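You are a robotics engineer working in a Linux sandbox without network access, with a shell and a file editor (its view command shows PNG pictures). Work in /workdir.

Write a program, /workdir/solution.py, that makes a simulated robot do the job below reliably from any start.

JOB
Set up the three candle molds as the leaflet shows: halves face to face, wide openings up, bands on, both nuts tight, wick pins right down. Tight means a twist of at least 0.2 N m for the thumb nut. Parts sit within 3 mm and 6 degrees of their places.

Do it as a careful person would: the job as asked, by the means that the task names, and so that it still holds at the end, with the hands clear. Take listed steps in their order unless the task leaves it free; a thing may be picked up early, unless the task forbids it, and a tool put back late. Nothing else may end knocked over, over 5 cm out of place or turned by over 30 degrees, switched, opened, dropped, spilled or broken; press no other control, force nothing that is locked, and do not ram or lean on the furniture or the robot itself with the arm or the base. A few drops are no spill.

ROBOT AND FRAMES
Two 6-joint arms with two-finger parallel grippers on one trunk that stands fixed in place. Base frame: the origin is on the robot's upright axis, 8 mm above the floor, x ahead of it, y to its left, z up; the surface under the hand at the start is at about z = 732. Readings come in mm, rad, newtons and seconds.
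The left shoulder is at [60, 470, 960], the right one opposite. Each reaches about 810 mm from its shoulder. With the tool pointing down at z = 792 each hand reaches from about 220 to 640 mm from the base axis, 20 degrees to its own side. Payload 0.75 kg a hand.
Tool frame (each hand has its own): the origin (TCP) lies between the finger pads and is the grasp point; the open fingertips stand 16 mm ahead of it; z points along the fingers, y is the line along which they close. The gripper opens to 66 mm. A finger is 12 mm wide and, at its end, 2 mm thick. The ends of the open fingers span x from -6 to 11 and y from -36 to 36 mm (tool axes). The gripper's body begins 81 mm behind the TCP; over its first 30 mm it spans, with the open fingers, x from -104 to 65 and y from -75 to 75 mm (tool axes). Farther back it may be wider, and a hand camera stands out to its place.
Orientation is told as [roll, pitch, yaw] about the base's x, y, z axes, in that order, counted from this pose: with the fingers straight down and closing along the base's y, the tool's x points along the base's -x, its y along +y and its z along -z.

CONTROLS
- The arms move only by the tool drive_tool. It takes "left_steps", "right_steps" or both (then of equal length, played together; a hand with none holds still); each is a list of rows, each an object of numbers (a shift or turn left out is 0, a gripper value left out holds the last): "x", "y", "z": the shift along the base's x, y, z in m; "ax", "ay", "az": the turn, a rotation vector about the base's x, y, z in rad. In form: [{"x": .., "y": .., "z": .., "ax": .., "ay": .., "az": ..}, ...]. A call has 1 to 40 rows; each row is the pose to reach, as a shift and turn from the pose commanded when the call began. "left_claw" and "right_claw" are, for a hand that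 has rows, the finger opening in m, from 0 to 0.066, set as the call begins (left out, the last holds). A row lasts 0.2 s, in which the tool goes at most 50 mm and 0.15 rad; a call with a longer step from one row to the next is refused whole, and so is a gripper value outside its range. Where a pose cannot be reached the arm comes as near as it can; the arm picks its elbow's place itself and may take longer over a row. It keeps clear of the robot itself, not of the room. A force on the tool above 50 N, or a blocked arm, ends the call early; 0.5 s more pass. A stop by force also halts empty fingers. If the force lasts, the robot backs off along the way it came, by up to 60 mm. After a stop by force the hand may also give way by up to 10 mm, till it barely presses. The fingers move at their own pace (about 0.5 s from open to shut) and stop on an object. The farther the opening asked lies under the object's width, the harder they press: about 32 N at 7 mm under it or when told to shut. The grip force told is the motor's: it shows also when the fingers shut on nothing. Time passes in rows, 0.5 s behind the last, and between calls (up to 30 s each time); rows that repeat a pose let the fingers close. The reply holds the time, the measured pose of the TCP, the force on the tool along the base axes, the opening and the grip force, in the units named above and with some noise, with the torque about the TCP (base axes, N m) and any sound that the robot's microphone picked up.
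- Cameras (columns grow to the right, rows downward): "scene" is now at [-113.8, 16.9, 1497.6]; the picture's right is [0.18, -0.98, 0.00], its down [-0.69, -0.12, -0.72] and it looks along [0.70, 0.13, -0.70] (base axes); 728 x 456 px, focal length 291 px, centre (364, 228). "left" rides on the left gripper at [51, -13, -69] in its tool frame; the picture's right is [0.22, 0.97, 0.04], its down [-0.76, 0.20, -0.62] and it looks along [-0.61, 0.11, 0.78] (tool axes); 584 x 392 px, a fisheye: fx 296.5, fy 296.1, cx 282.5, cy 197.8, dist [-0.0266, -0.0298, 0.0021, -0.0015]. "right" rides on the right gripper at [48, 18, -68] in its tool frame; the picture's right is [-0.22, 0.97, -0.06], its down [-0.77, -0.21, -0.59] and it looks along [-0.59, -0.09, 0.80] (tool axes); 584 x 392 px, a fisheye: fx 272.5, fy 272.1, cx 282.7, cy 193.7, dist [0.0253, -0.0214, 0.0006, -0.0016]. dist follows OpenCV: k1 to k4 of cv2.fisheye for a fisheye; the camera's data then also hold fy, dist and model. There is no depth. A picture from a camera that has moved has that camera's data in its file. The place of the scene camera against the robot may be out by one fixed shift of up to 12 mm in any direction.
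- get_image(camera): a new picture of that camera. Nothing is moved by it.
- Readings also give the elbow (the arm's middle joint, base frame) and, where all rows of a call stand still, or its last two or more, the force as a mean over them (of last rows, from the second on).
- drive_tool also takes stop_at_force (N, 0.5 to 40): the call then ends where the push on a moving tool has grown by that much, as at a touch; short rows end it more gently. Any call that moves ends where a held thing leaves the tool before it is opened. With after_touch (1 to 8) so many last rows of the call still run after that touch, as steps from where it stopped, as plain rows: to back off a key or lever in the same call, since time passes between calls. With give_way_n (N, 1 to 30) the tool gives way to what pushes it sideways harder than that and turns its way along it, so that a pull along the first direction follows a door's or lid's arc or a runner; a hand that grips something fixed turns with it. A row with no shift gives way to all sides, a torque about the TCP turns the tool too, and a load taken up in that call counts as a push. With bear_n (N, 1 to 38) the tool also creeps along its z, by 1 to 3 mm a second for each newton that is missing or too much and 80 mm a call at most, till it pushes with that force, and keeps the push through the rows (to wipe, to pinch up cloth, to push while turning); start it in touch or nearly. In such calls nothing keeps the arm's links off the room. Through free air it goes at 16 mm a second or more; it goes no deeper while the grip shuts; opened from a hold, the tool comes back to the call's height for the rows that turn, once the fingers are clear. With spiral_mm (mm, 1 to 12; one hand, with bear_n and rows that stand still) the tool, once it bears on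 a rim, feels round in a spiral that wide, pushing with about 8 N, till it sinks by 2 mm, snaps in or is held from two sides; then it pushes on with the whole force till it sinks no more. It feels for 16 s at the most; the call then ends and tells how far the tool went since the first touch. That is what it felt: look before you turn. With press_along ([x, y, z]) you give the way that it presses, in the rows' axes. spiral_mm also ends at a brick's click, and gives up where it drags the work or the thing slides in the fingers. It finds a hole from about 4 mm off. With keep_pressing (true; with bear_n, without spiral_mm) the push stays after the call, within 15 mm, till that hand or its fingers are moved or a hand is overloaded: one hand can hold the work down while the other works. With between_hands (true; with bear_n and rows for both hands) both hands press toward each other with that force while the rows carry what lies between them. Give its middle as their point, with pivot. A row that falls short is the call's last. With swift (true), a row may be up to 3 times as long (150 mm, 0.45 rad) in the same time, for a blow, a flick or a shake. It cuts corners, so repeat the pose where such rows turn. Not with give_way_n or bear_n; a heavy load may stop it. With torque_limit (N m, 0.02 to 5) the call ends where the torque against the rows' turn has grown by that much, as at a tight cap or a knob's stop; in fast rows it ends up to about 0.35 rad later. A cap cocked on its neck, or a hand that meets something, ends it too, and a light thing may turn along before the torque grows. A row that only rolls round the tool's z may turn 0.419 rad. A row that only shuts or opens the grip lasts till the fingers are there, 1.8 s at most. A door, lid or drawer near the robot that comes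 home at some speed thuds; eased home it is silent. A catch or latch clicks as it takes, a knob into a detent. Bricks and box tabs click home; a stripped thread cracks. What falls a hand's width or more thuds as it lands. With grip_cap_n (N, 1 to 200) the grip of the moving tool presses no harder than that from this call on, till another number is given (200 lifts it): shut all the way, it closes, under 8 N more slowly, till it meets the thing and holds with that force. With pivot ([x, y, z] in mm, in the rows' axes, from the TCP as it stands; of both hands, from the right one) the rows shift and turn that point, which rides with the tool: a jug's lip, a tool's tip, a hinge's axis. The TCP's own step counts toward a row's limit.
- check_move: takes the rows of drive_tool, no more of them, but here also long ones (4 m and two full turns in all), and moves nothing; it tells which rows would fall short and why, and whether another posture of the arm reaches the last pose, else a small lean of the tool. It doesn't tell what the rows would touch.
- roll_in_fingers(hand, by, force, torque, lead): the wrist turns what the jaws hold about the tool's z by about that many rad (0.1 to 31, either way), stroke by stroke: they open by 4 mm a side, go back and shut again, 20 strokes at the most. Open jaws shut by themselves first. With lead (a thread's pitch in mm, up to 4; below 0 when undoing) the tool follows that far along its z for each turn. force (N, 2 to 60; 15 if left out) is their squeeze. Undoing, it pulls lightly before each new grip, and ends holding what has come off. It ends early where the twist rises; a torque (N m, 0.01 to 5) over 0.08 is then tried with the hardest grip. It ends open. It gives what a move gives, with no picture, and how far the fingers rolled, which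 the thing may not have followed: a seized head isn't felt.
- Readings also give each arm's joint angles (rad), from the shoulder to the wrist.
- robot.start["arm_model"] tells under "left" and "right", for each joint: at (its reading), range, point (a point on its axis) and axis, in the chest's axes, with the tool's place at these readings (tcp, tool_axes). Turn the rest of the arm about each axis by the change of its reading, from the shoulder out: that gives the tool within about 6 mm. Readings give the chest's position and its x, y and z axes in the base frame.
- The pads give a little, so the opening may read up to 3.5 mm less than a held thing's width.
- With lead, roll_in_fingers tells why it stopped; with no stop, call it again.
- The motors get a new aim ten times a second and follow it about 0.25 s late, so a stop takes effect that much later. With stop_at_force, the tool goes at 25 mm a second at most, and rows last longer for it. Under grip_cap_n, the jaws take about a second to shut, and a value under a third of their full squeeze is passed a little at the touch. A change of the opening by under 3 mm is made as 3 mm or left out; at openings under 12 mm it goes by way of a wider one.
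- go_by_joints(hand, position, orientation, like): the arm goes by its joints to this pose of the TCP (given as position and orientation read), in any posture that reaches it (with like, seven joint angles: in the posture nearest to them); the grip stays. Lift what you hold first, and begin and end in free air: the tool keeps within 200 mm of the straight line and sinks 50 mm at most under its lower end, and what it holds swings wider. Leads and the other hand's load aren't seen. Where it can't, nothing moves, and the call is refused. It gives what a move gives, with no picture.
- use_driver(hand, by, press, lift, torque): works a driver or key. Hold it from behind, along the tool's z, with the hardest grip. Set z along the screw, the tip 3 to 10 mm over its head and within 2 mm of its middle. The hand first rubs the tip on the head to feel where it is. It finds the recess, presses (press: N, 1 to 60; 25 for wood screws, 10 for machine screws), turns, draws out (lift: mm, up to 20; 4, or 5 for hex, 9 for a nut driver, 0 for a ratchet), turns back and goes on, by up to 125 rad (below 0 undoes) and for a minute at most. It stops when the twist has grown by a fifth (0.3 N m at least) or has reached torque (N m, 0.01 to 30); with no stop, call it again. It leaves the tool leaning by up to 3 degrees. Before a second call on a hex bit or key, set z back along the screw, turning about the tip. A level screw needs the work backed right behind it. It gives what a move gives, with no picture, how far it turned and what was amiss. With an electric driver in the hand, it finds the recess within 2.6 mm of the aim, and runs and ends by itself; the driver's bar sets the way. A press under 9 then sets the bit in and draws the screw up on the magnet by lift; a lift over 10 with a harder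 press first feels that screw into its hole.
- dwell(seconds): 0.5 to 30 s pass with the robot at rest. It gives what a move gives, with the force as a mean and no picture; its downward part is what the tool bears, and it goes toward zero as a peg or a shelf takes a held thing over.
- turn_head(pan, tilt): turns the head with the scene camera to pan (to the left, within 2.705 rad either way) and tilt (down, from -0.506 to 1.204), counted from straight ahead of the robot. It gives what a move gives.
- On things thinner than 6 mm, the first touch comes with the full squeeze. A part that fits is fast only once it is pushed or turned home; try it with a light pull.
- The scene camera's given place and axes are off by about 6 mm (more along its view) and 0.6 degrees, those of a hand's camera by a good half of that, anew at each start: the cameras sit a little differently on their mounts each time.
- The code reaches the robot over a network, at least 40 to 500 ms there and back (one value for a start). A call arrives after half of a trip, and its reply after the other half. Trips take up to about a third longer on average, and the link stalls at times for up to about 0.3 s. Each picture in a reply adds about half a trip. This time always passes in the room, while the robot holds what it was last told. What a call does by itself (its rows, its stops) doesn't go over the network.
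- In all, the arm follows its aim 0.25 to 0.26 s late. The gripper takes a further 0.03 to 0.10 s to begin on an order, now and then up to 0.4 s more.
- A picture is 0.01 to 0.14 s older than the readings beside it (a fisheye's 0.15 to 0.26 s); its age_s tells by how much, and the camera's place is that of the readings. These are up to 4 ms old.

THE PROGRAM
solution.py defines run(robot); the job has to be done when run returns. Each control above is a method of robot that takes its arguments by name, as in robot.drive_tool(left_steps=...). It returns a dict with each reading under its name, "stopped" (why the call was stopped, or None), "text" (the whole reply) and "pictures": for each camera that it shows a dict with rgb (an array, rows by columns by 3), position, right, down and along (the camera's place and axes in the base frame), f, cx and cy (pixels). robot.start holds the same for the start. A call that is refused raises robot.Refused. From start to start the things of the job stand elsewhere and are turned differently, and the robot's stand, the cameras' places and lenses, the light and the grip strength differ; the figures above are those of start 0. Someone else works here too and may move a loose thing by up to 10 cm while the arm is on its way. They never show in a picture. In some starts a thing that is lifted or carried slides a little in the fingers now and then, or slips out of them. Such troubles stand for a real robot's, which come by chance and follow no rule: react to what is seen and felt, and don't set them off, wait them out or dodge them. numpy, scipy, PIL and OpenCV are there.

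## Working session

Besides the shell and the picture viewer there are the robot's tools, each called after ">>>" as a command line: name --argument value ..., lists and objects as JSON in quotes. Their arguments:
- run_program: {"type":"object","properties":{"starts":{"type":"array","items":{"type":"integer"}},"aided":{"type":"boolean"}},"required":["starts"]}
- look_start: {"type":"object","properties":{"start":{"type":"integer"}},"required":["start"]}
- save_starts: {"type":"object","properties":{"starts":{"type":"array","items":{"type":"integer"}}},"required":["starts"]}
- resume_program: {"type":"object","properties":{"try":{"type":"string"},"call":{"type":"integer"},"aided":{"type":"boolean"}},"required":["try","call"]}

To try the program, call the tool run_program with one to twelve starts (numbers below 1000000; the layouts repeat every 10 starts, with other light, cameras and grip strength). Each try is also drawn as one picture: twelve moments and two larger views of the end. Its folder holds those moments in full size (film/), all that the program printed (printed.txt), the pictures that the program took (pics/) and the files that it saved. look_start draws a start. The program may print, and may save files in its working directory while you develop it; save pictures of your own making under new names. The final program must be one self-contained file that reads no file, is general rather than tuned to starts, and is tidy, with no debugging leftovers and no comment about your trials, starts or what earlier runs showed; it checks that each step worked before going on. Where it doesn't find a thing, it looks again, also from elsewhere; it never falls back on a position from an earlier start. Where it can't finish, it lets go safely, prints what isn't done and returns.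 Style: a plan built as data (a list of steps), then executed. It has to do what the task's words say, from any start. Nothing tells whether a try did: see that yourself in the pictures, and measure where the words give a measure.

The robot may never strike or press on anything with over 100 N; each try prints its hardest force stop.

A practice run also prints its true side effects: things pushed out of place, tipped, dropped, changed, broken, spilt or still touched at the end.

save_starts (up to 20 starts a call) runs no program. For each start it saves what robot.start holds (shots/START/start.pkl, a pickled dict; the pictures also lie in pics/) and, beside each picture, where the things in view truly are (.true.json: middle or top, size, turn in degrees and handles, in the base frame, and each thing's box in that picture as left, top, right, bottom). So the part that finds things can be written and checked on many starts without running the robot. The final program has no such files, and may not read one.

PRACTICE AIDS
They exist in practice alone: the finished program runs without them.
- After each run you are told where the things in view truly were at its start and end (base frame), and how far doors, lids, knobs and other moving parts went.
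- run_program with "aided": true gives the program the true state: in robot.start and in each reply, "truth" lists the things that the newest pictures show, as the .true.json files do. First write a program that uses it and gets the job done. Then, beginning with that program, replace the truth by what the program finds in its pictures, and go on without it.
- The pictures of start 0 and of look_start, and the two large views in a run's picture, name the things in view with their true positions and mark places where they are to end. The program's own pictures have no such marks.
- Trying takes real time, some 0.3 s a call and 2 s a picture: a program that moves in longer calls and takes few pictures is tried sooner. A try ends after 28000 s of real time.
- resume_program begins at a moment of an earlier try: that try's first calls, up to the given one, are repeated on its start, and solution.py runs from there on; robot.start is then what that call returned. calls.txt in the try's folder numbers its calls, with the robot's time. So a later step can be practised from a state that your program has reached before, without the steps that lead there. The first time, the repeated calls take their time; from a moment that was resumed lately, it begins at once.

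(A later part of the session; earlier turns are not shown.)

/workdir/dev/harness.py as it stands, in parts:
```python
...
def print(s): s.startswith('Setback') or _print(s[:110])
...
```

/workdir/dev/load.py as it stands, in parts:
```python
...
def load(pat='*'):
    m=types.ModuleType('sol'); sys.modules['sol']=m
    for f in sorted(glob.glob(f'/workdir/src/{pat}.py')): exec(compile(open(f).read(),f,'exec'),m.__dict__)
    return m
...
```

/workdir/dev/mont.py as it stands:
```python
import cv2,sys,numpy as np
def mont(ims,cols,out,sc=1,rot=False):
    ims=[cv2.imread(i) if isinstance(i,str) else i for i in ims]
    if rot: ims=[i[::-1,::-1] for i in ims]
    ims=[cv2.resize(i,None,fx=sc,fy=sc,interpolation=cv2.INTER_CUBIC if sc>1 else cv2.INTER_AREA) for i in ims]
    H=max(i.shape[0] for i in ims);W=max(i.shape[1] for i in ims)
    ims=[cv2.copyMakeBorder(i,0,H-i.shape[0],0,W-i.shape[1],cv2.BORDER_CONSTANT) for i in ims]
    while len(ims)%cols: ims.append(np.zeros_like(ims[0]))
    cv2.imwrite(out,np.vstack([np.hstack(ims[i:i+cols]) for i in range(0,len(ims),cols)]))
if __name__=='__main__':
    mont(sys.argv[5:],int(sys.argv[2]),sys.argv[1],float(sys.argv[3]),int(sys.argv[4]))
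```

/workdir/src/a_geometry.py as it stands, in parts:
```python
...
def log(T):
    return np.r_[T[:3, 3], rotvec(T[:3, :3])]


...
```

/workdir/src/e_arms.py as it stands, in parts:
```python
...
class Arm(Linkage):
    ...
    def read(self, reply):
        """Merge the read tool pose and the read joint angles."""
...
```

```bash
cd /workdir && awk '$2>2730' runs/047_start108/calls.txt | head -40 | tr '\n' ';'; ls runs/047_start108/pics | grep png | sort -n | tail -32 | tr '\n' ' '
```

```text
1128 2733.1 s drive_tool;1129 2738.7 s drive_tool;1130 2738.9 s get_image;1131 2750.9 s drive_tool;1132 2751.1 s get_image;1133 2756.8 s drive_tool;1134 2757.0 s get_image;1135 2759.2 s drive_tool;1136 2759.5 s get_image;1137 2767.1 s drive_tool;1138 2767.3 s get_image;1139 2769.1 s drive_tool;1140 2770.6 s drive_tool;1141 2778.8 s drive_tool;1142 2778.9 s get_image;1143 2787.4 s drive_tool;1144 2796.3 s drive_tool;1145 2796.5 s get_image;1146 2803.2 s drive_tool;1147 2803.4 s get_image;1148 2809.9 s drive_tool;1149 2810.2 s get_image;1150 2819.3 s drive_tool;1151 2823.9 s drive_tool;1152 2824.1 s get_image;1153 2832.5 s drive_tool;1154 2832.7 s get_image;1155 2834.2 s drive_tool;1156 2836.2 s drive_tool;1157 2838.0 s drive_tool;1158 2840.1 s drive_tool;1159 2840.3 s get_image;1160 2845.0 s drive_tool;1161 2845.2 s get_image;1162 2852.9 s drive_tool;1163 2853.1 s get_image;1164 2861.1 s drive_tool;1165 2866.4 s drive_tool;1166 2866.6 s get_image;1167 2872.0 s drive_tool;1130_right.png 1133_left.png 1135_right.png 1137_right.png 1139_right.png 1146_right.png 1149_right.png 1152_left.png 1156_left.png 1177_right.png 1179_left.png 1181_left.png 1183_left.png 1186_scene.png 1188_right.png 1190_right.png 1192_right.png 1194_scene.png 1198_left.png 1201_right.png 1203_right.png 1205_right.png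 1208_right.png 1210_right.png 1215_right.png 1217_right.png 1219_left.png 1222_left.png 1236_right.png 1238_left.png 1241_left.png 1262_right.png 
```

```bash
cd /workdir && P=runs/047_start108/pics; python3 dev/mont.py v/a.jpg 3 0.9 0 $P/1186_scene.png $P/1188_right.png $P/1192_right.png $P/1201_right.png $P/1203_right.png $P/1205_right.png $P/1208_right.png $P/1210_right.png $P/1215_right.png $P/1217_right.png $P/1219_left.png $P/1222_left.png
```

```text
(no output)
```

View /workdir/v/a.jpg

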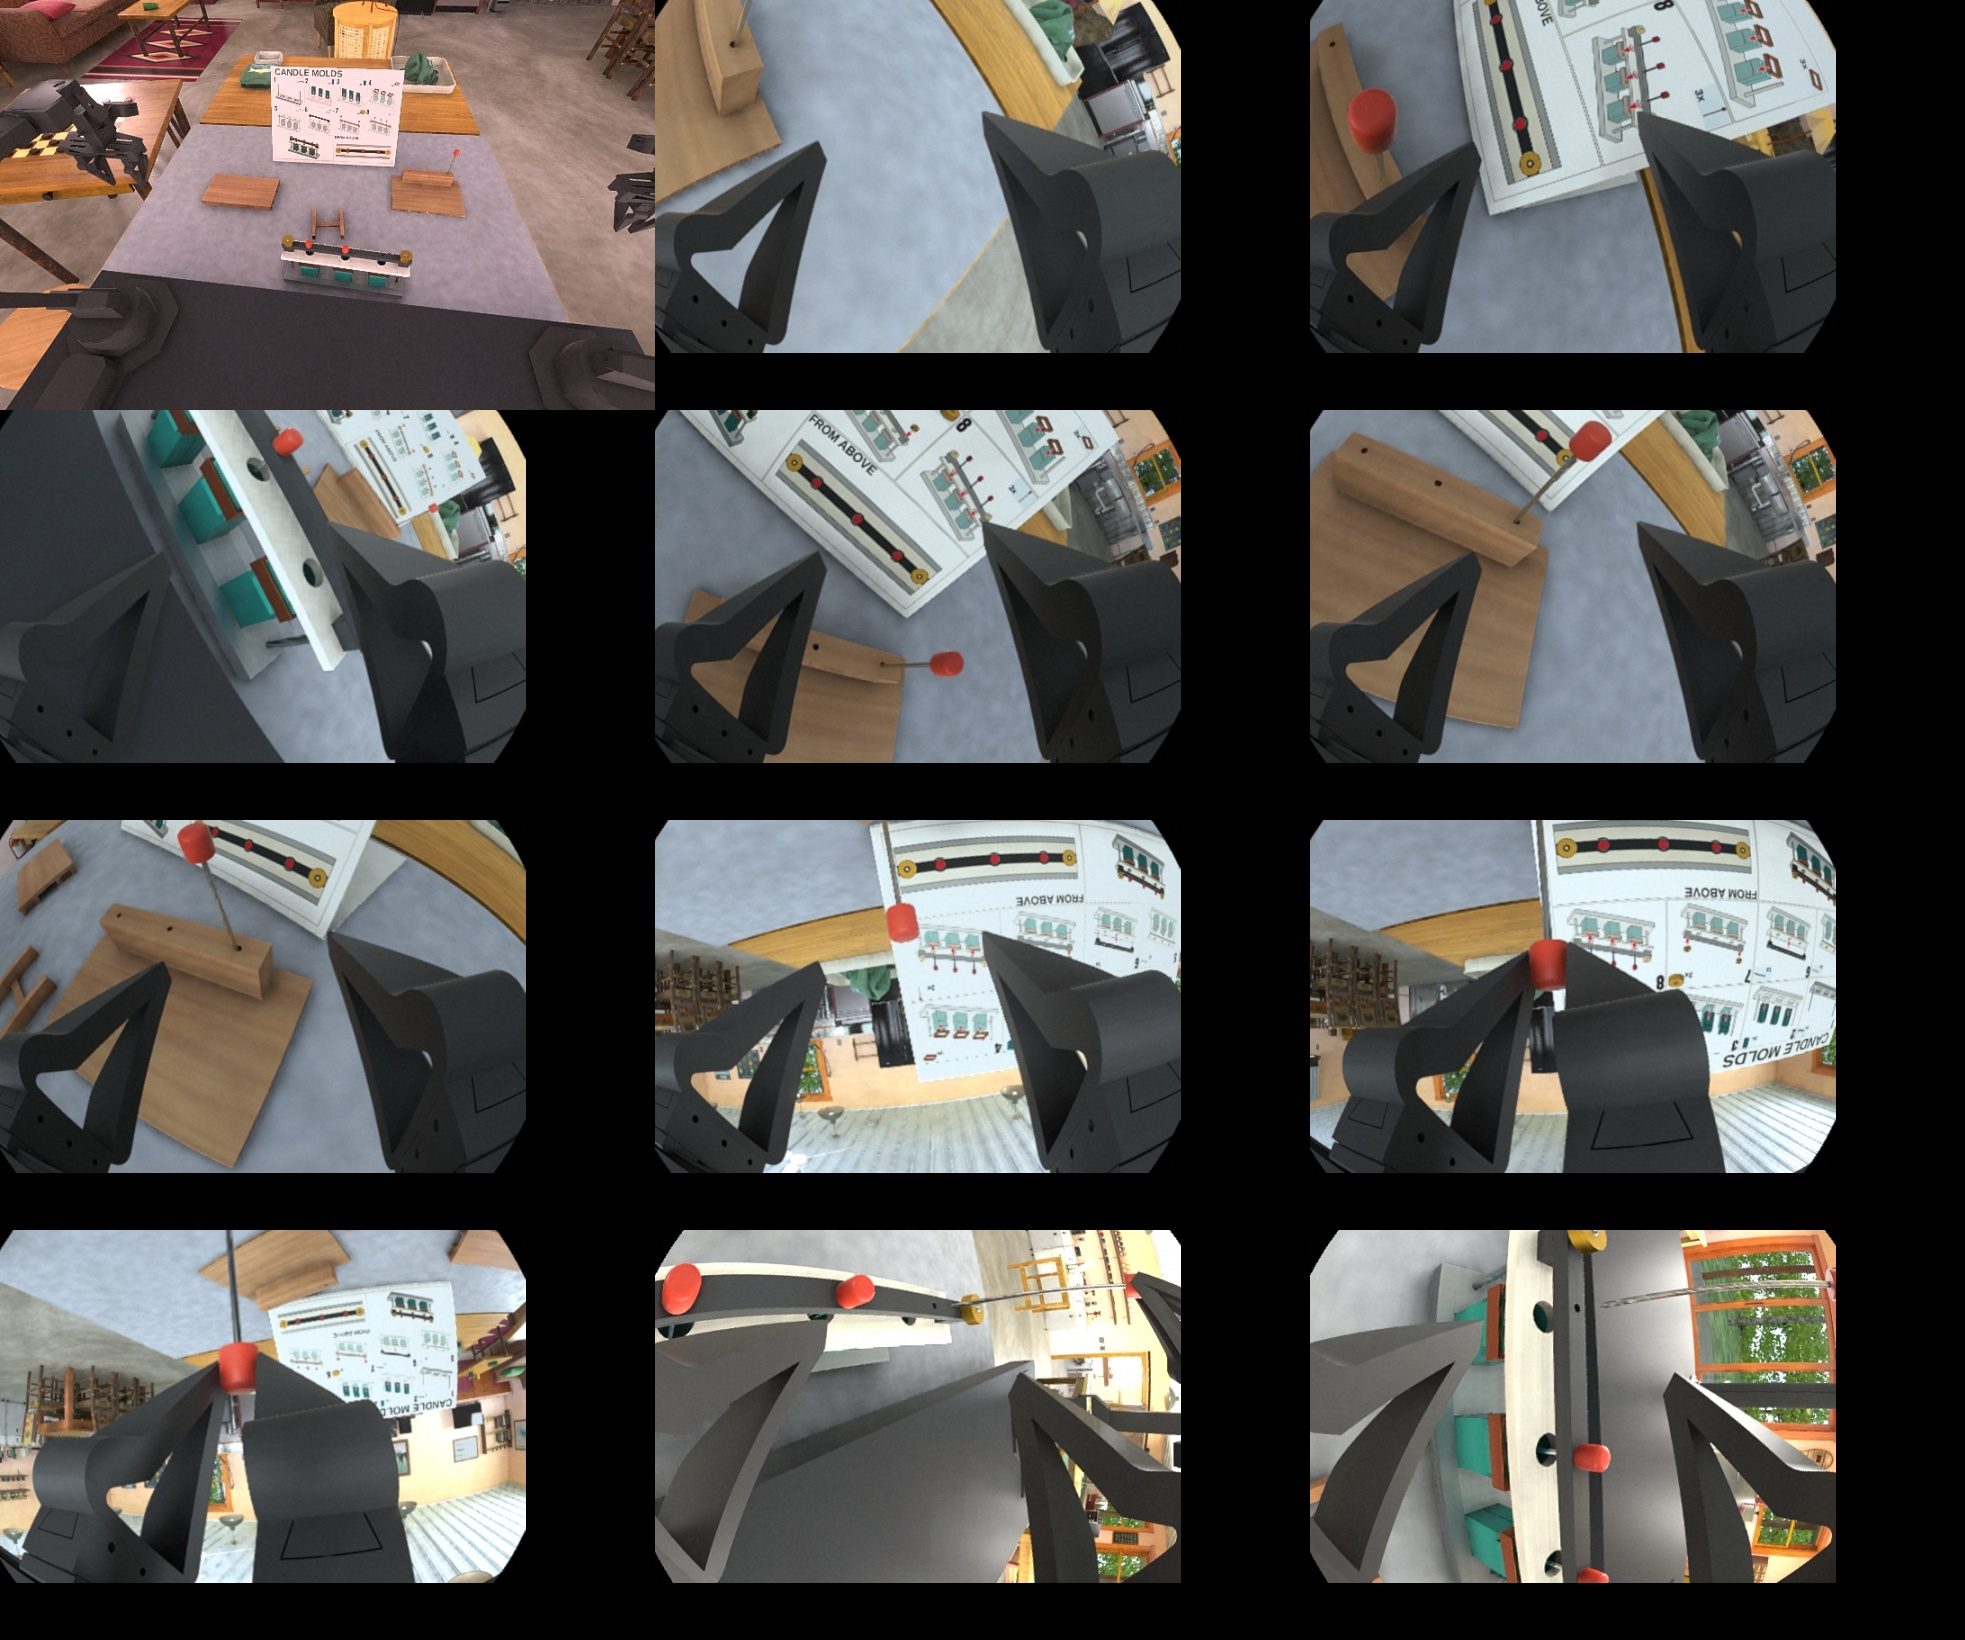

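```bash
cd /workdir && for n in 1210 1215 1217; do cat runs/047_start108/pics/${n}_right.json | tr -d ' \n' | cut -c1-330; echo; done; awk '$1>=1152 && $1<=1162' runs/047_start108/calls.txt | tr '\n' ';'; cat src/h_rig.py
```

```text
{"position":[536.3,-127.3,931.4],"right":[0.0371,0.9955,0.0874],"down":[0.0799,-0.0901,0.9927],"along":[0.9962,-0.0298,-0.0829],"f":310.4,"cx":282.8,"cy":193.6,"fy":309.9,"dist":[0.0161,-0.0405,-0.0009,-0.0012],"model":"fisheye","age_s":0.225}

{"position":[569.1,-122.8,943.9],"right":[0.027,0.9994,0.025],"down":[0.1228,-0.0282,0.992],"along":[0.9921,-0.0237,-0.1236],"f":310.4,"cx":282.8,"cy":193.6,"fy":309.9,"dist":[0.0161,-0.0405,-0.0009,-0.0012],"model":"fisheye","age_s":0.22}

{"position":[182.5,-62.8,1059.5],"right":[0.2355,0.9716,0.0201],"down":[0.1614,-0.0595,0.9851],"along":[0.9584,-0.2288,-0.1709],"f":310.4,"cx":282.8,"cy":193.6,"fy":309.9,"dist":[0.0161,-0.0405,-0.0009,-0.0012],"model":"fisheye","age_s":0.217}

1152 2824.1 s get_image;1153 2832.5 s drive_tool;1154 2832.7 s get_image;1155 2834.2 s drive_tool;1156 2836.2 s drive_tool;1157 2838.0 s drive_tool;1158 2840.1 s drive_tool;1159 2840.3 s get_image;1160 2845.0 s drive_tool;1161 2845.2 s get_image;1162 2852.9 s drive_tool;# --------------------------------------------------------------------------
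# Driving the robot and looking at things
# --------------------------------------------------------------------------

PARKED = {"left": pose((290, 500, 1040), TOOL_DOWN), "right": pose((290, -500, 1040), TOOL_DOWN)}
# The stretches of the table that each hand looks over, their y counted from the base's first place.
LOOKOUTS = {"left": [(480, 60), (680, 120), (660, 380), (420, 380), (320, 150)],
            "right": [(480, -80), (620, -280), (520, -420), (340, -300)]}
# How far (mm) a hand may stay off its aim before it counts as caught, and a lost part is first sought from its place.
SNAG, ROAM = 7, 220


class Trouble(Exception):
    """Something didn't work; the step may be tried again."""


class Rig(Scene):
    def __init__(self, robot):
        super().__init__(robot.start)
        self.robot, self.head, self.base, self.tones = robot, None, None, None
        self.snags, self.poor_views, self.pin_block, self.fits = [], [], np.zeros((0, 4)), {}

    def other(self, arm):
        return self.arms[arm is self.arms[0]]

    def call(self, control, **arguments):
        reply = getattr(self.robot, control)(**arguments)
        for arm in self.arms:
            arm.read(reply)
        return reply

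    def play(self, commands, openings=None, **options):
        """Send each arm its commands, a row each, and set the openings given."""
        count = max(map(len, commands.values()))
        table = {arm: [arm.command] + list(qs) + [qs[-1]] * (count - len(qs)) for arm, qs in commands.items()}
        rows = {arm: [] for arm in table}
        for i in range(count):
            pieces = max(arm.stride(qs[i], qs[i + 1], 49, 0.147) for arm, qs in table.items())
            for arm, qs in table.items():
                rows[arm] += list(np.linspace(qs[i], qs[i + 1], pieces + 1)[1:])
        for arm, opening in (openings or {}).items():
            options[arm.side + "_claw"] = float(np.clip(opening, 0, WIDE_OPEN)) / 1000
        for first in range(0, max(map(len, rows.values())), 40):
            steps = {arm.side + "_steps": arm.rows(qs[first:first + 40]) for arm, qs in rows.items()}
            reply = self.call("drive_tool", **steps, **options)
            short = bool(reply["stopped"]) or "out of reach" in reply["text"]
            astray = [arm for arm in rows if short and (reply["stopped"] or np.abs(arm.strain()).max() > 0.025)]
            for arm in astray:
                arm.command = arm.command - arm.strain()
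            if astray:
                self.check_fingers(*astray)
                raise Trouble("a move ended early: " + (reply["stopped"] or "out of reach"))

    def check_fingers(self, *arms):
        for arm in arms:
            part = self.held(arm)
            if part and arm.opening < min(part.width / 2 - 1, 6):
                self.drop(part)
                raise Trouble(f"the {part.name} has slipped out")

    def move(self, paths, openings=None, gain=0.6):
        """Follow paths of true joint angles and come to rest; with a gain, they end in free air."""
        self.play({arm: arm.commands(path + path[-1:]) for arm, path in paths.items()}, openings)
        for arm in paths:
            arm.note_lag(gain)

    def glide(self, arm, T, mm=12, gain=0.6, opening=None):
        """Go straight to a tool pose, that many mm a row."""
        self.move({arm: arm.line(arm.pose(), T, mm)}, None if opening is None else {arm: opening}, gain)

    def settle(self, arm, T, points=(TIP,), within=0.8):
        """Go to a tool pose in free air and correct till these points of the tool frame are there."""
        for attempt in range(4):
            self.glide(arm, T, 6, 0.4 if attempt else 0.6)
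            miss = norm((apply(arm.pose(), points) - apply(T, points)) * (1, 1, 0.5), axis=1).max()
            if miss > 3: note('  settle miss', miss, 'attempt', attempt, arm.trim * 1000)  # DEV
            if miss < within:
                break
            if miss > SNAG and attempt:
                self.snags.append(T)
                raise Trouble("something is in the hand's way")

    def set_fingers(self, openings, rows=4, **options):
        self.play({arm: [arm.command] * rows for arm in openings}, openings, **options)

    def body(self, arm, opening=None):
        """The hand with its load."""
        load = self.held(arm)
        return Body(hand_solids(max(arm.opening, opening or 0))
                    + ([solid.placed(load.value) for solid in load.shape.solids] if load else []))

    def route(self, arm, T, opening=None):
        room = Room(self, [self.held(arm)], self.other(arm))
        merit, path = room.route(arm, T, self.body(arm, opening))
        if merit < 0.3: note('  route merit', merit, arm.side, arm.pose()[:3, 3], T[:3, 3], self.other(arm).pose()[:3, 3], *room.why)  # DEV
        return merit, path

    def crosses(self, arm, T, opening):
        """Whether going to a tool pose would bring the arm near the other one, or shut that one in."""
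        other, body = self.other(arm), self.body(arm, opening)
        cloud, path = other.cloud(), Room(self, [self.held(arm)]).route(arm, T, body)[1]
        return ((T - other.pose())[1, 3] * np.sign(arm.shoulder[1]) < 150
                or min(arm_gap(arm, q, body, cloud) for q in path) < 35)

    def travel(self, arm, T, opening=None):
        """Go to a tool pose over whatever is in the way; the other arm makes room if it has to."""
        other = self.other(arm)
        if not (self.held(other) or self.parked(other)) and (self.held(arm) or self.crosses(arm, T, opening)):
            self.park(other)
        self.go_past(arm, T, opening)

    def go_past(self, arm, T, opening):
        """Go to a tool pose while the other arm stays where it is."""
        merit, path = self.route(arm, T, opening)
        if merit < 0:
            raise Trouble("there is no clear way for the hand")
        self.go_along(arm, path, opening)

    def go_along(self, arm, path, opening=None):
        self.move({arm: path}, None if opening is None else {arm: opening})
        if self.held(arm):
            self.held(arm).slip(3, 4)

    def parked(self, arm):
        return norm(arm.pose()[:3, 3] - PARKED[arm.side][:3, 3]) < 30

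    def park(self, *arms):
        """Take the arms out of the way; where one is shut in by the other, the other has to go first."""
        for arm in sorted(itertools.filterfalse(self.parked, arms), key=lambda arm: -arm.pose()[2, 3]):
            other, (merit, path) = self.other(arm), self.route(arm, PARKED[arm.side])
            if merit < 0 and not self.parked(other):
                other_merit, other_path = self.route(other, PARKED[other.side])
                if other_merit > merit:
                    self.go_along(other, other_path)
                    raise Trouble("the arms were in each other's way")
            self.go_along(arm, path)

    def picture(self, camera):
        return View(self.robot.get_image(camera=camera)["pictures"][camera])

    def look(self, arm, focus=None):
        """Take a picture with a hand camera and learn from it; gives the view and the fits."""
        view = self.picture(arm.side)
        snapshot(self, focus)  # DEV
        fits = self.fits = self.follow(view, arm.camera, focus)
        overlay(view, fits.values(), arm.side)  # DEV
        note('  look', arm.side, *[f"{'*' * (p is focus)}{p.name}:{f.score:.2f}/{f.surprise:.0f}" for p, f in fits.items() if p is focus or p is self.base or not f.good()])  # DEV
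        if focus in fits and not fits[focus].good():
            self.poor_views.append(arm.camera.pose()[:3, 3])
        return view, fits

    def face(self, arms, points, distance, slope, blind=0 * X, ignoring=()):
        """Bring the first of these arms that can to where its camera shows the points; gives that arm."""
        for arm in arms:
            other = self.other(arm)
            solids = [solid for part in self.parts if part not in ignoring for solid in part.solids()]
            if self.held(other):
                self.park(arm)
            elif norm(other.pose()[:2, 3] - points.mean(0)[:2]) < 330:
                self.park(other)
            T = Room(self, (), other).vantage(arm, points, solids + other.solids() + [SLAB], distance, slope, blind)
            if T is not None:
                self.travel(arm, T, WIDE_OPEN)
                return arm
        return None

    def free_arms(self, point):
        """The empty-handed arms, the one nearer to the point first."""
        return sorted((arm for arm in self.arms if not self.held(arm)), key=lambda arm: norm(arm.shoulder - point))

    def overview(self):
        """A picture of the whole table with the arms out of the way."""
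        self.park(*self.arms)
        view = self.picture("scene")
        self.head = self.head or Frame(self.belief, None, view.given, spread(9, 0.6))
        self.follow(view, self.head)
        return view

    def table_tones(self):
        """How each cell of the table differs in tone from the bare mat; with a part in hand, as last seen."""
        if not any(map(self.held, self.arms)):
            view = self.overview()
            tones = view.sample(view.tones, view.project(apply(inverse(self.head.pose()), GRID + self.kit.table * Z)))
            mat = (np.abs(GRID[..., 1] - self.middle) < TABLE_SIDE - 100) & (GRID[..., 0] > 224)
            self.tones = np.where(mat[..., None], tones - np.median(tones[mat & (GRID[..., 0] < 600)], axis=0), -1)
        return self.tones

    def scan(self, arms, spot, names, fallen=False, within=np.inf):
        """Look over a stretch of the table with a hand camera for parts of these kinds, so near the spot at most."""
        points = np.r_[spot[:2], self.kit.table + 30] + 70 * fallen * np.array([X, -X, Y, -Y])
        arm = self.face(arms, points, 330, 60, fallen * rot(chance.uniform(0, np.pi) * Z) @ X, self.parts)
        if arm:
            view, _ = self.look(arm)
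            spots = WORK_AREA[norm(WORK_AREA[:, :2] - spot[:2], axis=1) < within]
            for name in names if arm.calibrated() else ():
                self.discover(view, arm.camera, name, spots, fallen)

    def sweep(self, names, fallen=False, enough=lambda: False):
        for stretches in itertools.zip_longest(*LOOKOUTS.values()):
            for arm, stretch in zip(self.arms, stretches):
                if stretch and not self.held(arm) and not enough():
                    spot = stretch + chance.normal((0, self.middle), 60 * fallen)
                    self.scan([arm], spot, filter(self.missing, names), fallen)

    def inspect(self, part):
        """Look at a loose part from close by, at a doubtful one from more sides; tells whether it is there."""
        long = KINDS[part.name].count == 1
        sure, blind = part.trust > 1 and part.upright, part.pose()[:3, 0] * long
        for views, slope in enumerate((45 if part.name == "pin" else 60, 42, 30), 1):
            arm = self.face(self.free_arms(part.middle()), apply(part.pose(), part.shape.points[::12]),
                            270 if long else 180, slope, blind, [part])
            if arm is None:
                break
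            part.shake(*NUDGE)
            view, _ = self.look(arm, part)
            fit = self.try_turns(part, view, arm.camera)
            if fit.good() and (views == 3 or (sure or views == 2) and part.lead == CLEAR_LEAD):
                part.trust = 3
                return True
            if not (fit.good() or sure and fit.score > 0.4):
                break
            if not long:
                blind = unit((part.middle() - arm.camera.pose()[:3, 3]) * (1, 1, 0))
        self.dismiss(part)
        return False

    def find_lost(self):
        """Look for the parts that have gone from sight around where they last were."""
        lost, self.lost = self.lost, []
        for name, spot in reversed(lost):
            if sum(part.name == name for part in self.parts) < KINDS[name].count:
                self.scan(self.free_arms(spot), spot, [name], True, ROAM)

    def search_for(self, name):
        """Make sure that a loose part of this kind is known: look around where one last was, then everywhere."""
        for spot in [self.last_seen[name]] * 3 if name in self.last_seen else ():
            if not self.loose(name):
                self.scan(self.free_arms(spot), spot, [name], True, ROAM)
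        self.find_lost()
        if not self.loose(name):
            self.discover(self.overview(), self.head, name, fallen=True)
        self.sweep([name], True, lambda: self.loose(name))
        if not self.loose(name):
            self.mirages[name].clear()
            raise Trouble(f"no {name} is to be seen")
```

```bash
cd /workdir && cat src/e_arms.py; grep -n -A12 '^PIN\b\|^PIN =' src/b_shapes.py | head -30
```

```text
# --------------------------------------------------------------------------
# The arms
# --------------------------------------------------------------------------

JOINT_OFFSET = np.array([0.02, 0.01, 0.012, 0.05, 0.05, 0.05])
JOINT_DRIFT = np.array([0.7, 0.8, 0.8, 1.5, 1.5, 3.0]) / 1000
JOINT_FRICTION = np.array([1.8, 10.5, 6.5, 3.0, 3.8, 3.0]) / 1000
JOINT_GIVE = np.array([0, 7.7, 6.8, 0, 0, 0]) / 1e6
HAND_WEIGHT, WIDE_OPEN = 4.7, 66


class Arm(Linkage):
    """One arm. Its true joint angles are the read ones plus a fixed offset and a drift that changes as it moves.

    The joints are soft: each comes to rest behind its command by its sag and its friction.
    trim is what has been found of that lag beyond the usual; load (N) is the weight that the hand bears.
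    """

    def __init__(self, belief, start, side):
        super().__init__(start, side)
        self.side = side
        self.offset = Unknown(belief, np.zeros(6), np.diag(JOINT_OFFSET ** 2))
        self.drift = Unknown(belief, np.zeros(6), np.diag(JOINT_DRIFT ** 2))
        self.reading = self.joints(read_pose(start, side))
        self.signs = np.sign((np.delete(start["arm_model"][side]["axis"], 2, 0) * self.chain(self.reading)[2]).sum(1))
        self.trim, self.way, self.friction, self.load = np.zeros(6), np.zeros(6), JOINT_FRICTION, 0
        self.command = self.reading + 0.7 * self.sag(self.reading)
        self.opening, self.twist = start[side + "_gripper_width"], 0.0
        self.camera = Frame(belief, self, inverse(read_pose(start, side)) @ View(start["pictures"][side]).given,
                            np.zeros((6, 6)))

    def read(self, reply):
        """Merge the read tool pose and the read joint angles."""
        q = self.joints(read_pose(reply, self.side))
        J = self.motion(q) / np.array([0.1] * 3 + [0.0009] * 3)[:, None]
        apart = wrap(self.signs * np.delete(reply[self.side + "_joint angles"], 2) - q)
        if np.abs(apart).max() < 0.02:
            q = q + np.linalg.solve(J.T @ J * 0.0006 ** 2 + np.eye(6), apart)
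        kept = np.exp(-norm(q - self.reading) / 0.8 - min(0.02, 10 * norm(q - self.reading)))
        self.drift.value = kept * self.drift.value
        self.drift.renew(kept * self.drift.own(), np.diag((1 - kept ** 2) * JOINT_DRIFT ** 2))
        self.reading, self.opening = q, reply[self.side + "_gripper_width"]
        self.twist = reply[self.side + "_ft_torque"][2]

    def calibrated(self):
        return self.offset.belief.cov.diagonal()[self.offset.span()].sum() < 0.9 * JOINT_OFFSET @ JOINT_OFFSET

    def angles(self):
        return self.reading + self.offset.value + self.drift.value

    def pose(self):
        return self.forward(self.angles())

    def jacobian(self):
        return self.motion(self.angles()) @ (self.offset.own() + self.drift.own())

    def solids(self, q=None):
        T = self.pose() if q is None else self.forward(q)
        return [solid.placed(T) for solid in hand_solids(self.opening)]

    def sag(self, q):
        T, places, _ = self.chain(q)
        moments = HAND_WEIGHT * (apply(T, -110 * Z) - places) + self.load * (T[:3, 3] - places)
        return -JOINT_GIVE * (moments @ rot(q[0] * Z)[:, 0])

    def commands(self, path):
        """The commands that take the arm through these true joint angles."""
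        last, commands = self.angles(), []
        for q in np.unwrap([last, *path], axis=0)[1:]:
            moving = np.abs(q - last) > 0.0006
            self.way = np.where(moving, np.sign(q - last), self.way)
            last = np.where(moving, q, last)
            commands.append(q - self.offset.value - self.drift.value
                            + self.sag(q) + self.friction * self.way + self.trim)
        return list(np.clip(commands, self.limits[:, 0] + 0.03, self.limits[:, 1] - 0.03))

    def strain(self):
        """How much farther than usual the joints are behind their command."""
        return self.command - self.reading - self.sag(self.angles()) - self.trim

    def note_lag(self, gain):
        """Learn from where the arm came to rest in free air. A trim that lasts is an error in the command's record."""
        lag = self.strain() - self.friction * self.way
        self.trim = self.trim + gain * lag.clip(-0.02, 0.02)
        if gain and not self.load:
            lasting = self.trim - (1 - gain / 5) * self.trim.clip(-0.008, 0.008)
            self.trim, self.command = self.trim - lasting, self.command - lasting
            self.friction = np.clip(self.friction + 0.1 * gain * lag * self.way * (np.abs(lag).max() < 0.012),
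                                    0.4 * JOINT_FRICTION, 2 * JOINT_FRICTION)

    def rows(self, commands):
        """The commands as rows of drive_tool."""
        origin, rows = self.forward(self.command), []
        for T in map(self.forward, commands):
            step = np.r_[(T[:3, 3] - origin[:3, 3]) / 1000, rotvec(T[:3, :3] @ origin[:3, :3].T)]
            rows.append(dict(zip(("x", "y", "z", "ax", "ay", "az"), step.tolist())))
        self.command = commands[-1]
        return rows

    def stride(self, q0, q1, mm, rad):
        """How many rows of at most that length lie between two postures."""
        steps = np.array([self.motion(q) @ (q1 - q0) for q in np.linspace(q0, q1, 3)])
        return int(max(norm(steps[:, :3], axis=1).max() / mm, norm(steps[:, 3:], axis=1).max() / rad,
                       np.abs(q1 - q0).max() / (1.6 * rad))) + 1

    def swing(self, q0, q1):
        """A path that is straight in the joints."""
        return list(np.linspace(q0, q1, self.stride(q0, q1, 42, 0.13) + 1)[1:])

    def line(self, T0, T1, mm=20):
        """A path that is straight in the room."""
        step = log(inverse(T0) @ T1)
        count = int(max(norm(step[:3]) / mm, norm(step[3:]) / 0.1)) + 1
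        return [self.joints(T) for T in between(T0, T1, count + 1)[1:]]

    def raised(self, T, mm):
        """A pose that much higher, drawn in toward the shoulder where it would be out of reach."""
        T = shifted(T, max(mm, 0) * Z)
        wrist = backed(T, self.hand)[:3, 3] - self.shoulder
        reach = np.sqrt(max((0.985 * (self.upper + self.fore)) ** 2 - wrist[2] ** 2, 0))
        return shifted(T, unit(wrist * (1, 1, 0)) * min(0, reach - norm(wrist[:2])) * (mm > 0))

    def path_slack(self, path):
        """The least slack along a path; below zero also where a joint would have to jump."""
        return min(min(map(self.slack, path)), 0.9 - np.abs(np.diff(path, axis=0)).max(initial=0))

    def own_gap(self, q, body):
        """How near the hand comes to the robot itself, as the robot reckons it."""
        T, places, _ = self.chain(q - self.offset.value)
        limbs = np.vstack([np.linspace(places[1] - 120 * Z, places[1], 4), np.linspace(places[1], places[2], 8)])
        return body.gap(T, np.vstack([SLAB_EDGE, balls(limbs, 62)]))

    def cloud(self, q=None):
        """Balls (x, y, z, radius) that cover the arm, as it stands or in another posture."""
        _, places, _ = self.chain(self.angles() if q is None else q)
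        limbs = np.vstack([np.linspace(places[1], places[2], 6), np.linspace(places[2], places[3], 8)])
        hand = np.vstack([np.linspace(solid.centre, solid.corners, 3).reshape(-1, 3) for solid in self.solids(q)])
        return np.vstack([balls(limbs, 70), balls(hand, 20)])
```

```bash
cd /workdir && cat > dev/t_lift.py <<'E'
"""how far the hand rose after gripping a pin"""
import sys,pickle,glob,re,numpy as np
np.set_printoptions(precision=1,suppress=True,linewidth=200)
out=[]
for pre in sys.argv[2:]:
  for d in sorted(glob.glob(f'/workdir/runs/{pre}_*')):
    try: log={x[3]:x for x in pickle.load(open(d+'/log.pkl','rb'))}
    except Exception: continue
    L=open(d+'/trace.txt').read().split('\n'); cur=None
    for l in L:
        if f' pick {sys.argv[1]} ' in l: cur=l
        elif ' pick ' in l: cur=None
        elif cur and '  width' in l:
            n=int(l.split()[0]); a,b=log[n],log.get(n+1)
            side='left' if ' left ' in cur else 'right'
            if b and b[0]=='drive_tool' and side+'_steps' in b[1]:
                r=b[1][side+'_steps'][-1]; cmd=1000*np.array([r['x'],r['y'],r['z']])
                got=np.array(b[2][side+'_position'])-a[2][side+'_position']
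                df=np.array(b[2][side+'_ft_force'])-a[2][side+'_ft_force']
                out.append((got[2],d.split('/')[-1],n,cur.split('pick')[1][:95],cmd,got,df))
            cur=None
out.sort(key=lambda o:o[0])
for o in out[:16]+out[-3:]: print(*o[1:])
print(len(out),np.percentile([o[0] for o in out],[5,25,50,75,95]))
E
python3 dev/t_lift.py pin 036 037 038 040 041 046
```

```text
037_start77 874  pin [649.3 -215.9 828.6] right rating 0.39 lean 30.00 width 16.10 camera below [-2.3  0.3 56.5] [-0.4  0.3 34.4] [ 3.   1.3 -1.9]
037_start71 948  pin [602.5 -152.6 806.4] right rating 0.59 lean 30.00 width 15.01 camera below [-1.6 -1.9 44.1] [-2.9 -1.7 34.7] [ 0.8  0.5 -1.3]
037_start70 974  pin [631.6 -224.0 805.6] right rating 0.52 lean 30.00 width 14.40 camera below [-1.2 -1.  44.4] [-1.  -0.8 34.8] [ 1.1  0.6 -1.8]
037_start74 907  pin [614.1 -86.1 811.8] right rating 0.47 lean 30.00 width 14.90 camera above [ 0.7 -2.7 58. ] [-0.7 -0.7 35.4] [ 0.7  0.9 -2.5]
046_start93 968  pin [602.3 -301.6 813.0] right rating 0.63 lean 30.00 width 15.29 camera below [-2.2 -1.  29. ] [-0.2  0.2 36.2] [-2.7 -2.6 -0.3]
041_start84 953  pin [618.6 -83.2 810.4] right rating 0.39 lean 30.00 width 14.90 camera below [ 0.1 -1.3 59.2] [ 0.6 -0.9 36.4] [ 5.8  2.3 -2.2]
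041_start84 1042  pin [614.8 -26.0 811.4] right rating 0.52 lean 45.00 width 14.90 camera below [-0.1 -1.3 62. ] [ 0.5 -0.2 36.6] [ 4.1  3.5 -2.3]
037_start74 985  pin [604.2 -26.4 811.8] right rating 0.49 lean 45.00 width 14.90 camera below [-2.7  1.9 49.3] [-0.2 -0.3 36.8] [-1.  -0.9 -4. ]
046_start98 1008  pin [675.4 -230.7 816.0] right rating 0.47 lean 30.00 width 15.54 camera below [-3.7  2.5 57.8] [-1.7 -0.4 37.5] [ 6.   2.1 -0.1]
041_start89 1006  pin [611.2 -346.8 815.3] right rating 0.53 lean 30.00 width 14.84 camera below [-0.8 -2.5 56. ] [-1.4 -1.1 37.6] [ 4.7  2.9 -2.8]
041_start82 902  pin [606.1 -348.9 817.3] right rating 0.40 lean 30.00 width 15.32 camera above [-1.2  1.7 56.5] [-0.4  0.6 37.8] [ 2.3  0.3 -3.2]
037_start80 1003  pin [640.4 -288.3 804.0] right rating 0.53 lean 30.00 width 14.40 camera below [-2.4 -2.6 60.1] [-2.1 -3.7 38. ] [ 2.2  0.8 -1.6]
037_start74 946  pin [614.2 -144.5 812.1] right rating 0.56 lean 30.00 width 14.90 camera below [ 0.9  0.7 62.9] [ 1.1  0.2 38.2] [ 5.7  3.4 -4.3]
037_start78 1022  pin [675.6 -230.8 815.7] right rating 0.60 lean 30.00 width 15.54 camera below [-2.1  0.4 61.9] [-2.1 -0.9 38.6] [ 5.4  1.6 -1. ]
037_start78 1075  pin [679.6 -168.6 815.3] right rating 0.51 lean 45.00 width 15.54 camera below [-2.1 -1.6 61.1] [-1.1 -0.9 38.7] [ 4.5  3.3 -2.2]
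037_start73 933  pin [592.7 -240.5 812.5] right rating 0.59 lean 30.00 width 15.28 camera below [-1.3  1.2 57.2] [-1.7  0.5 38.9] [ 5.3  3.  -0.9]
037_start71 833  pin [609.8 -211.8 805.0] right rating 0.43 lean 30.00 width 15.01 camera below [-0.4  1.1 51.2] [ 1.9 -0.3 51.6] [ 1.9  1.3 -0.3]
037_start71 884  pin [613.2 -272.1 805.2] right rating 0.59 lean 30.00 width 15.01 camera below [-1.2 -1.1 38. ] [ 2.2  0.7 53.2] [-4.2 -3.1 -0.7]
041_start91 913  pin [612.5 -270.8 804.8] right rating 0.59 lean 15.00 width 15.01 camera below [ 3.6 -0.8 64.6] [ 5.4  2.  54.7] [ 2.2  1.9 -1.6]
78 [36.1 39.9 41.8 44.5 49.1]
```

```bash
cd /workdir && P=runs/047_start108/pics; for n in 1188 1190 1192 1203 1205 1208; do cat $P/${n}_right.json | tr -d ' \n' | cut -c1-135; echo; done; ls $P | grep scene.png | sort -n | tail -5;  python3 dev/mont.py v/a.jpg 3 0.9 0 $P/1186_scene.png $P/1188_right.png $P/1190_right.png $P/1192_right.png $P/1194_scene.png $P/1198_left.png; awk '$1>=1124 && $1<=1146' runs/047_start108/calls.txt | tr '\n' ';'
```

```text
{"position":[634.0,-407.5,918.2],"right":[0.6147,-0.4609,0.64],"down":[-0.3766,-0.8846,-0.2752],"along":[0.693,-0.0718,-0.7173],"f":310

{"position":[636.4,-154.4,969.7],"right":[0.7608,-0.2022,0.6167],"down":[-0.0383,-0.9625,-0.2684],"along":[0.6478,0.1806,-0.74],"f":310

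{"position":[660.7,-154.8,959.4],"right":[0.7569,-0.1977,0.6229],"down":[-0.0297,-0.9626,-0.2693],"along":[0.6528,0.1853,-0.7345],"f":3

{"position":[596.0,-30.5,999.2],"right":[0.4344,-0.6648,0.6077],"down":[-0.703,-0.672,-0.2327],"along":[0.5631,-0.3261,-0.7594],"f":310

{"position":[547.6,-127.2,942.0],"right":[0.4146,-0.6612,0.6252],"down":[-0.6933,-0.6746,-0.2538],"along":[0.5895,-0.3282,-0.7381],"f":

{"position":[603.4,-218.8,951.9],"right":[0.7502,-0.66,-0.0388],"down":[-0.5846,-0.6346,-0.5056],"along":[0.3091,0.4021,-0.862],"f":310

335_scene.png
374_scene.png
613_scene.png
1186_scene.png
1194_scene.png
1124 2724.3 s drive_tool;1125 2724.5 s get_image;1126 2726.9 s drive_tool;1127 2727.1 s get_image;1128 2733.1 s drive_tool;1129 2738.7 s drive_tool;1130 2738.9 s get_image;1131 2750.9 s drive_tool;1132 2751.1 s get_image;1133 2756.8 s drive_tool;1134 2757.0 s get_image;1135 2759.2 s drive_tool;1136 2759.5 s get_image;1137 2767.1 s drive_tool;1138 2767.3 s get_image;1139 2769.1 s drive_tool;1140 2770.6 s drive_tool;1141 2778.8 s drive_tool;1142 2778.9 s get_image;1143 2787.4 s drive_tool;1144 2796.3 s drive_tool;1145 2796.5 s get_image;1146 2803.2 s drive_tool;
```

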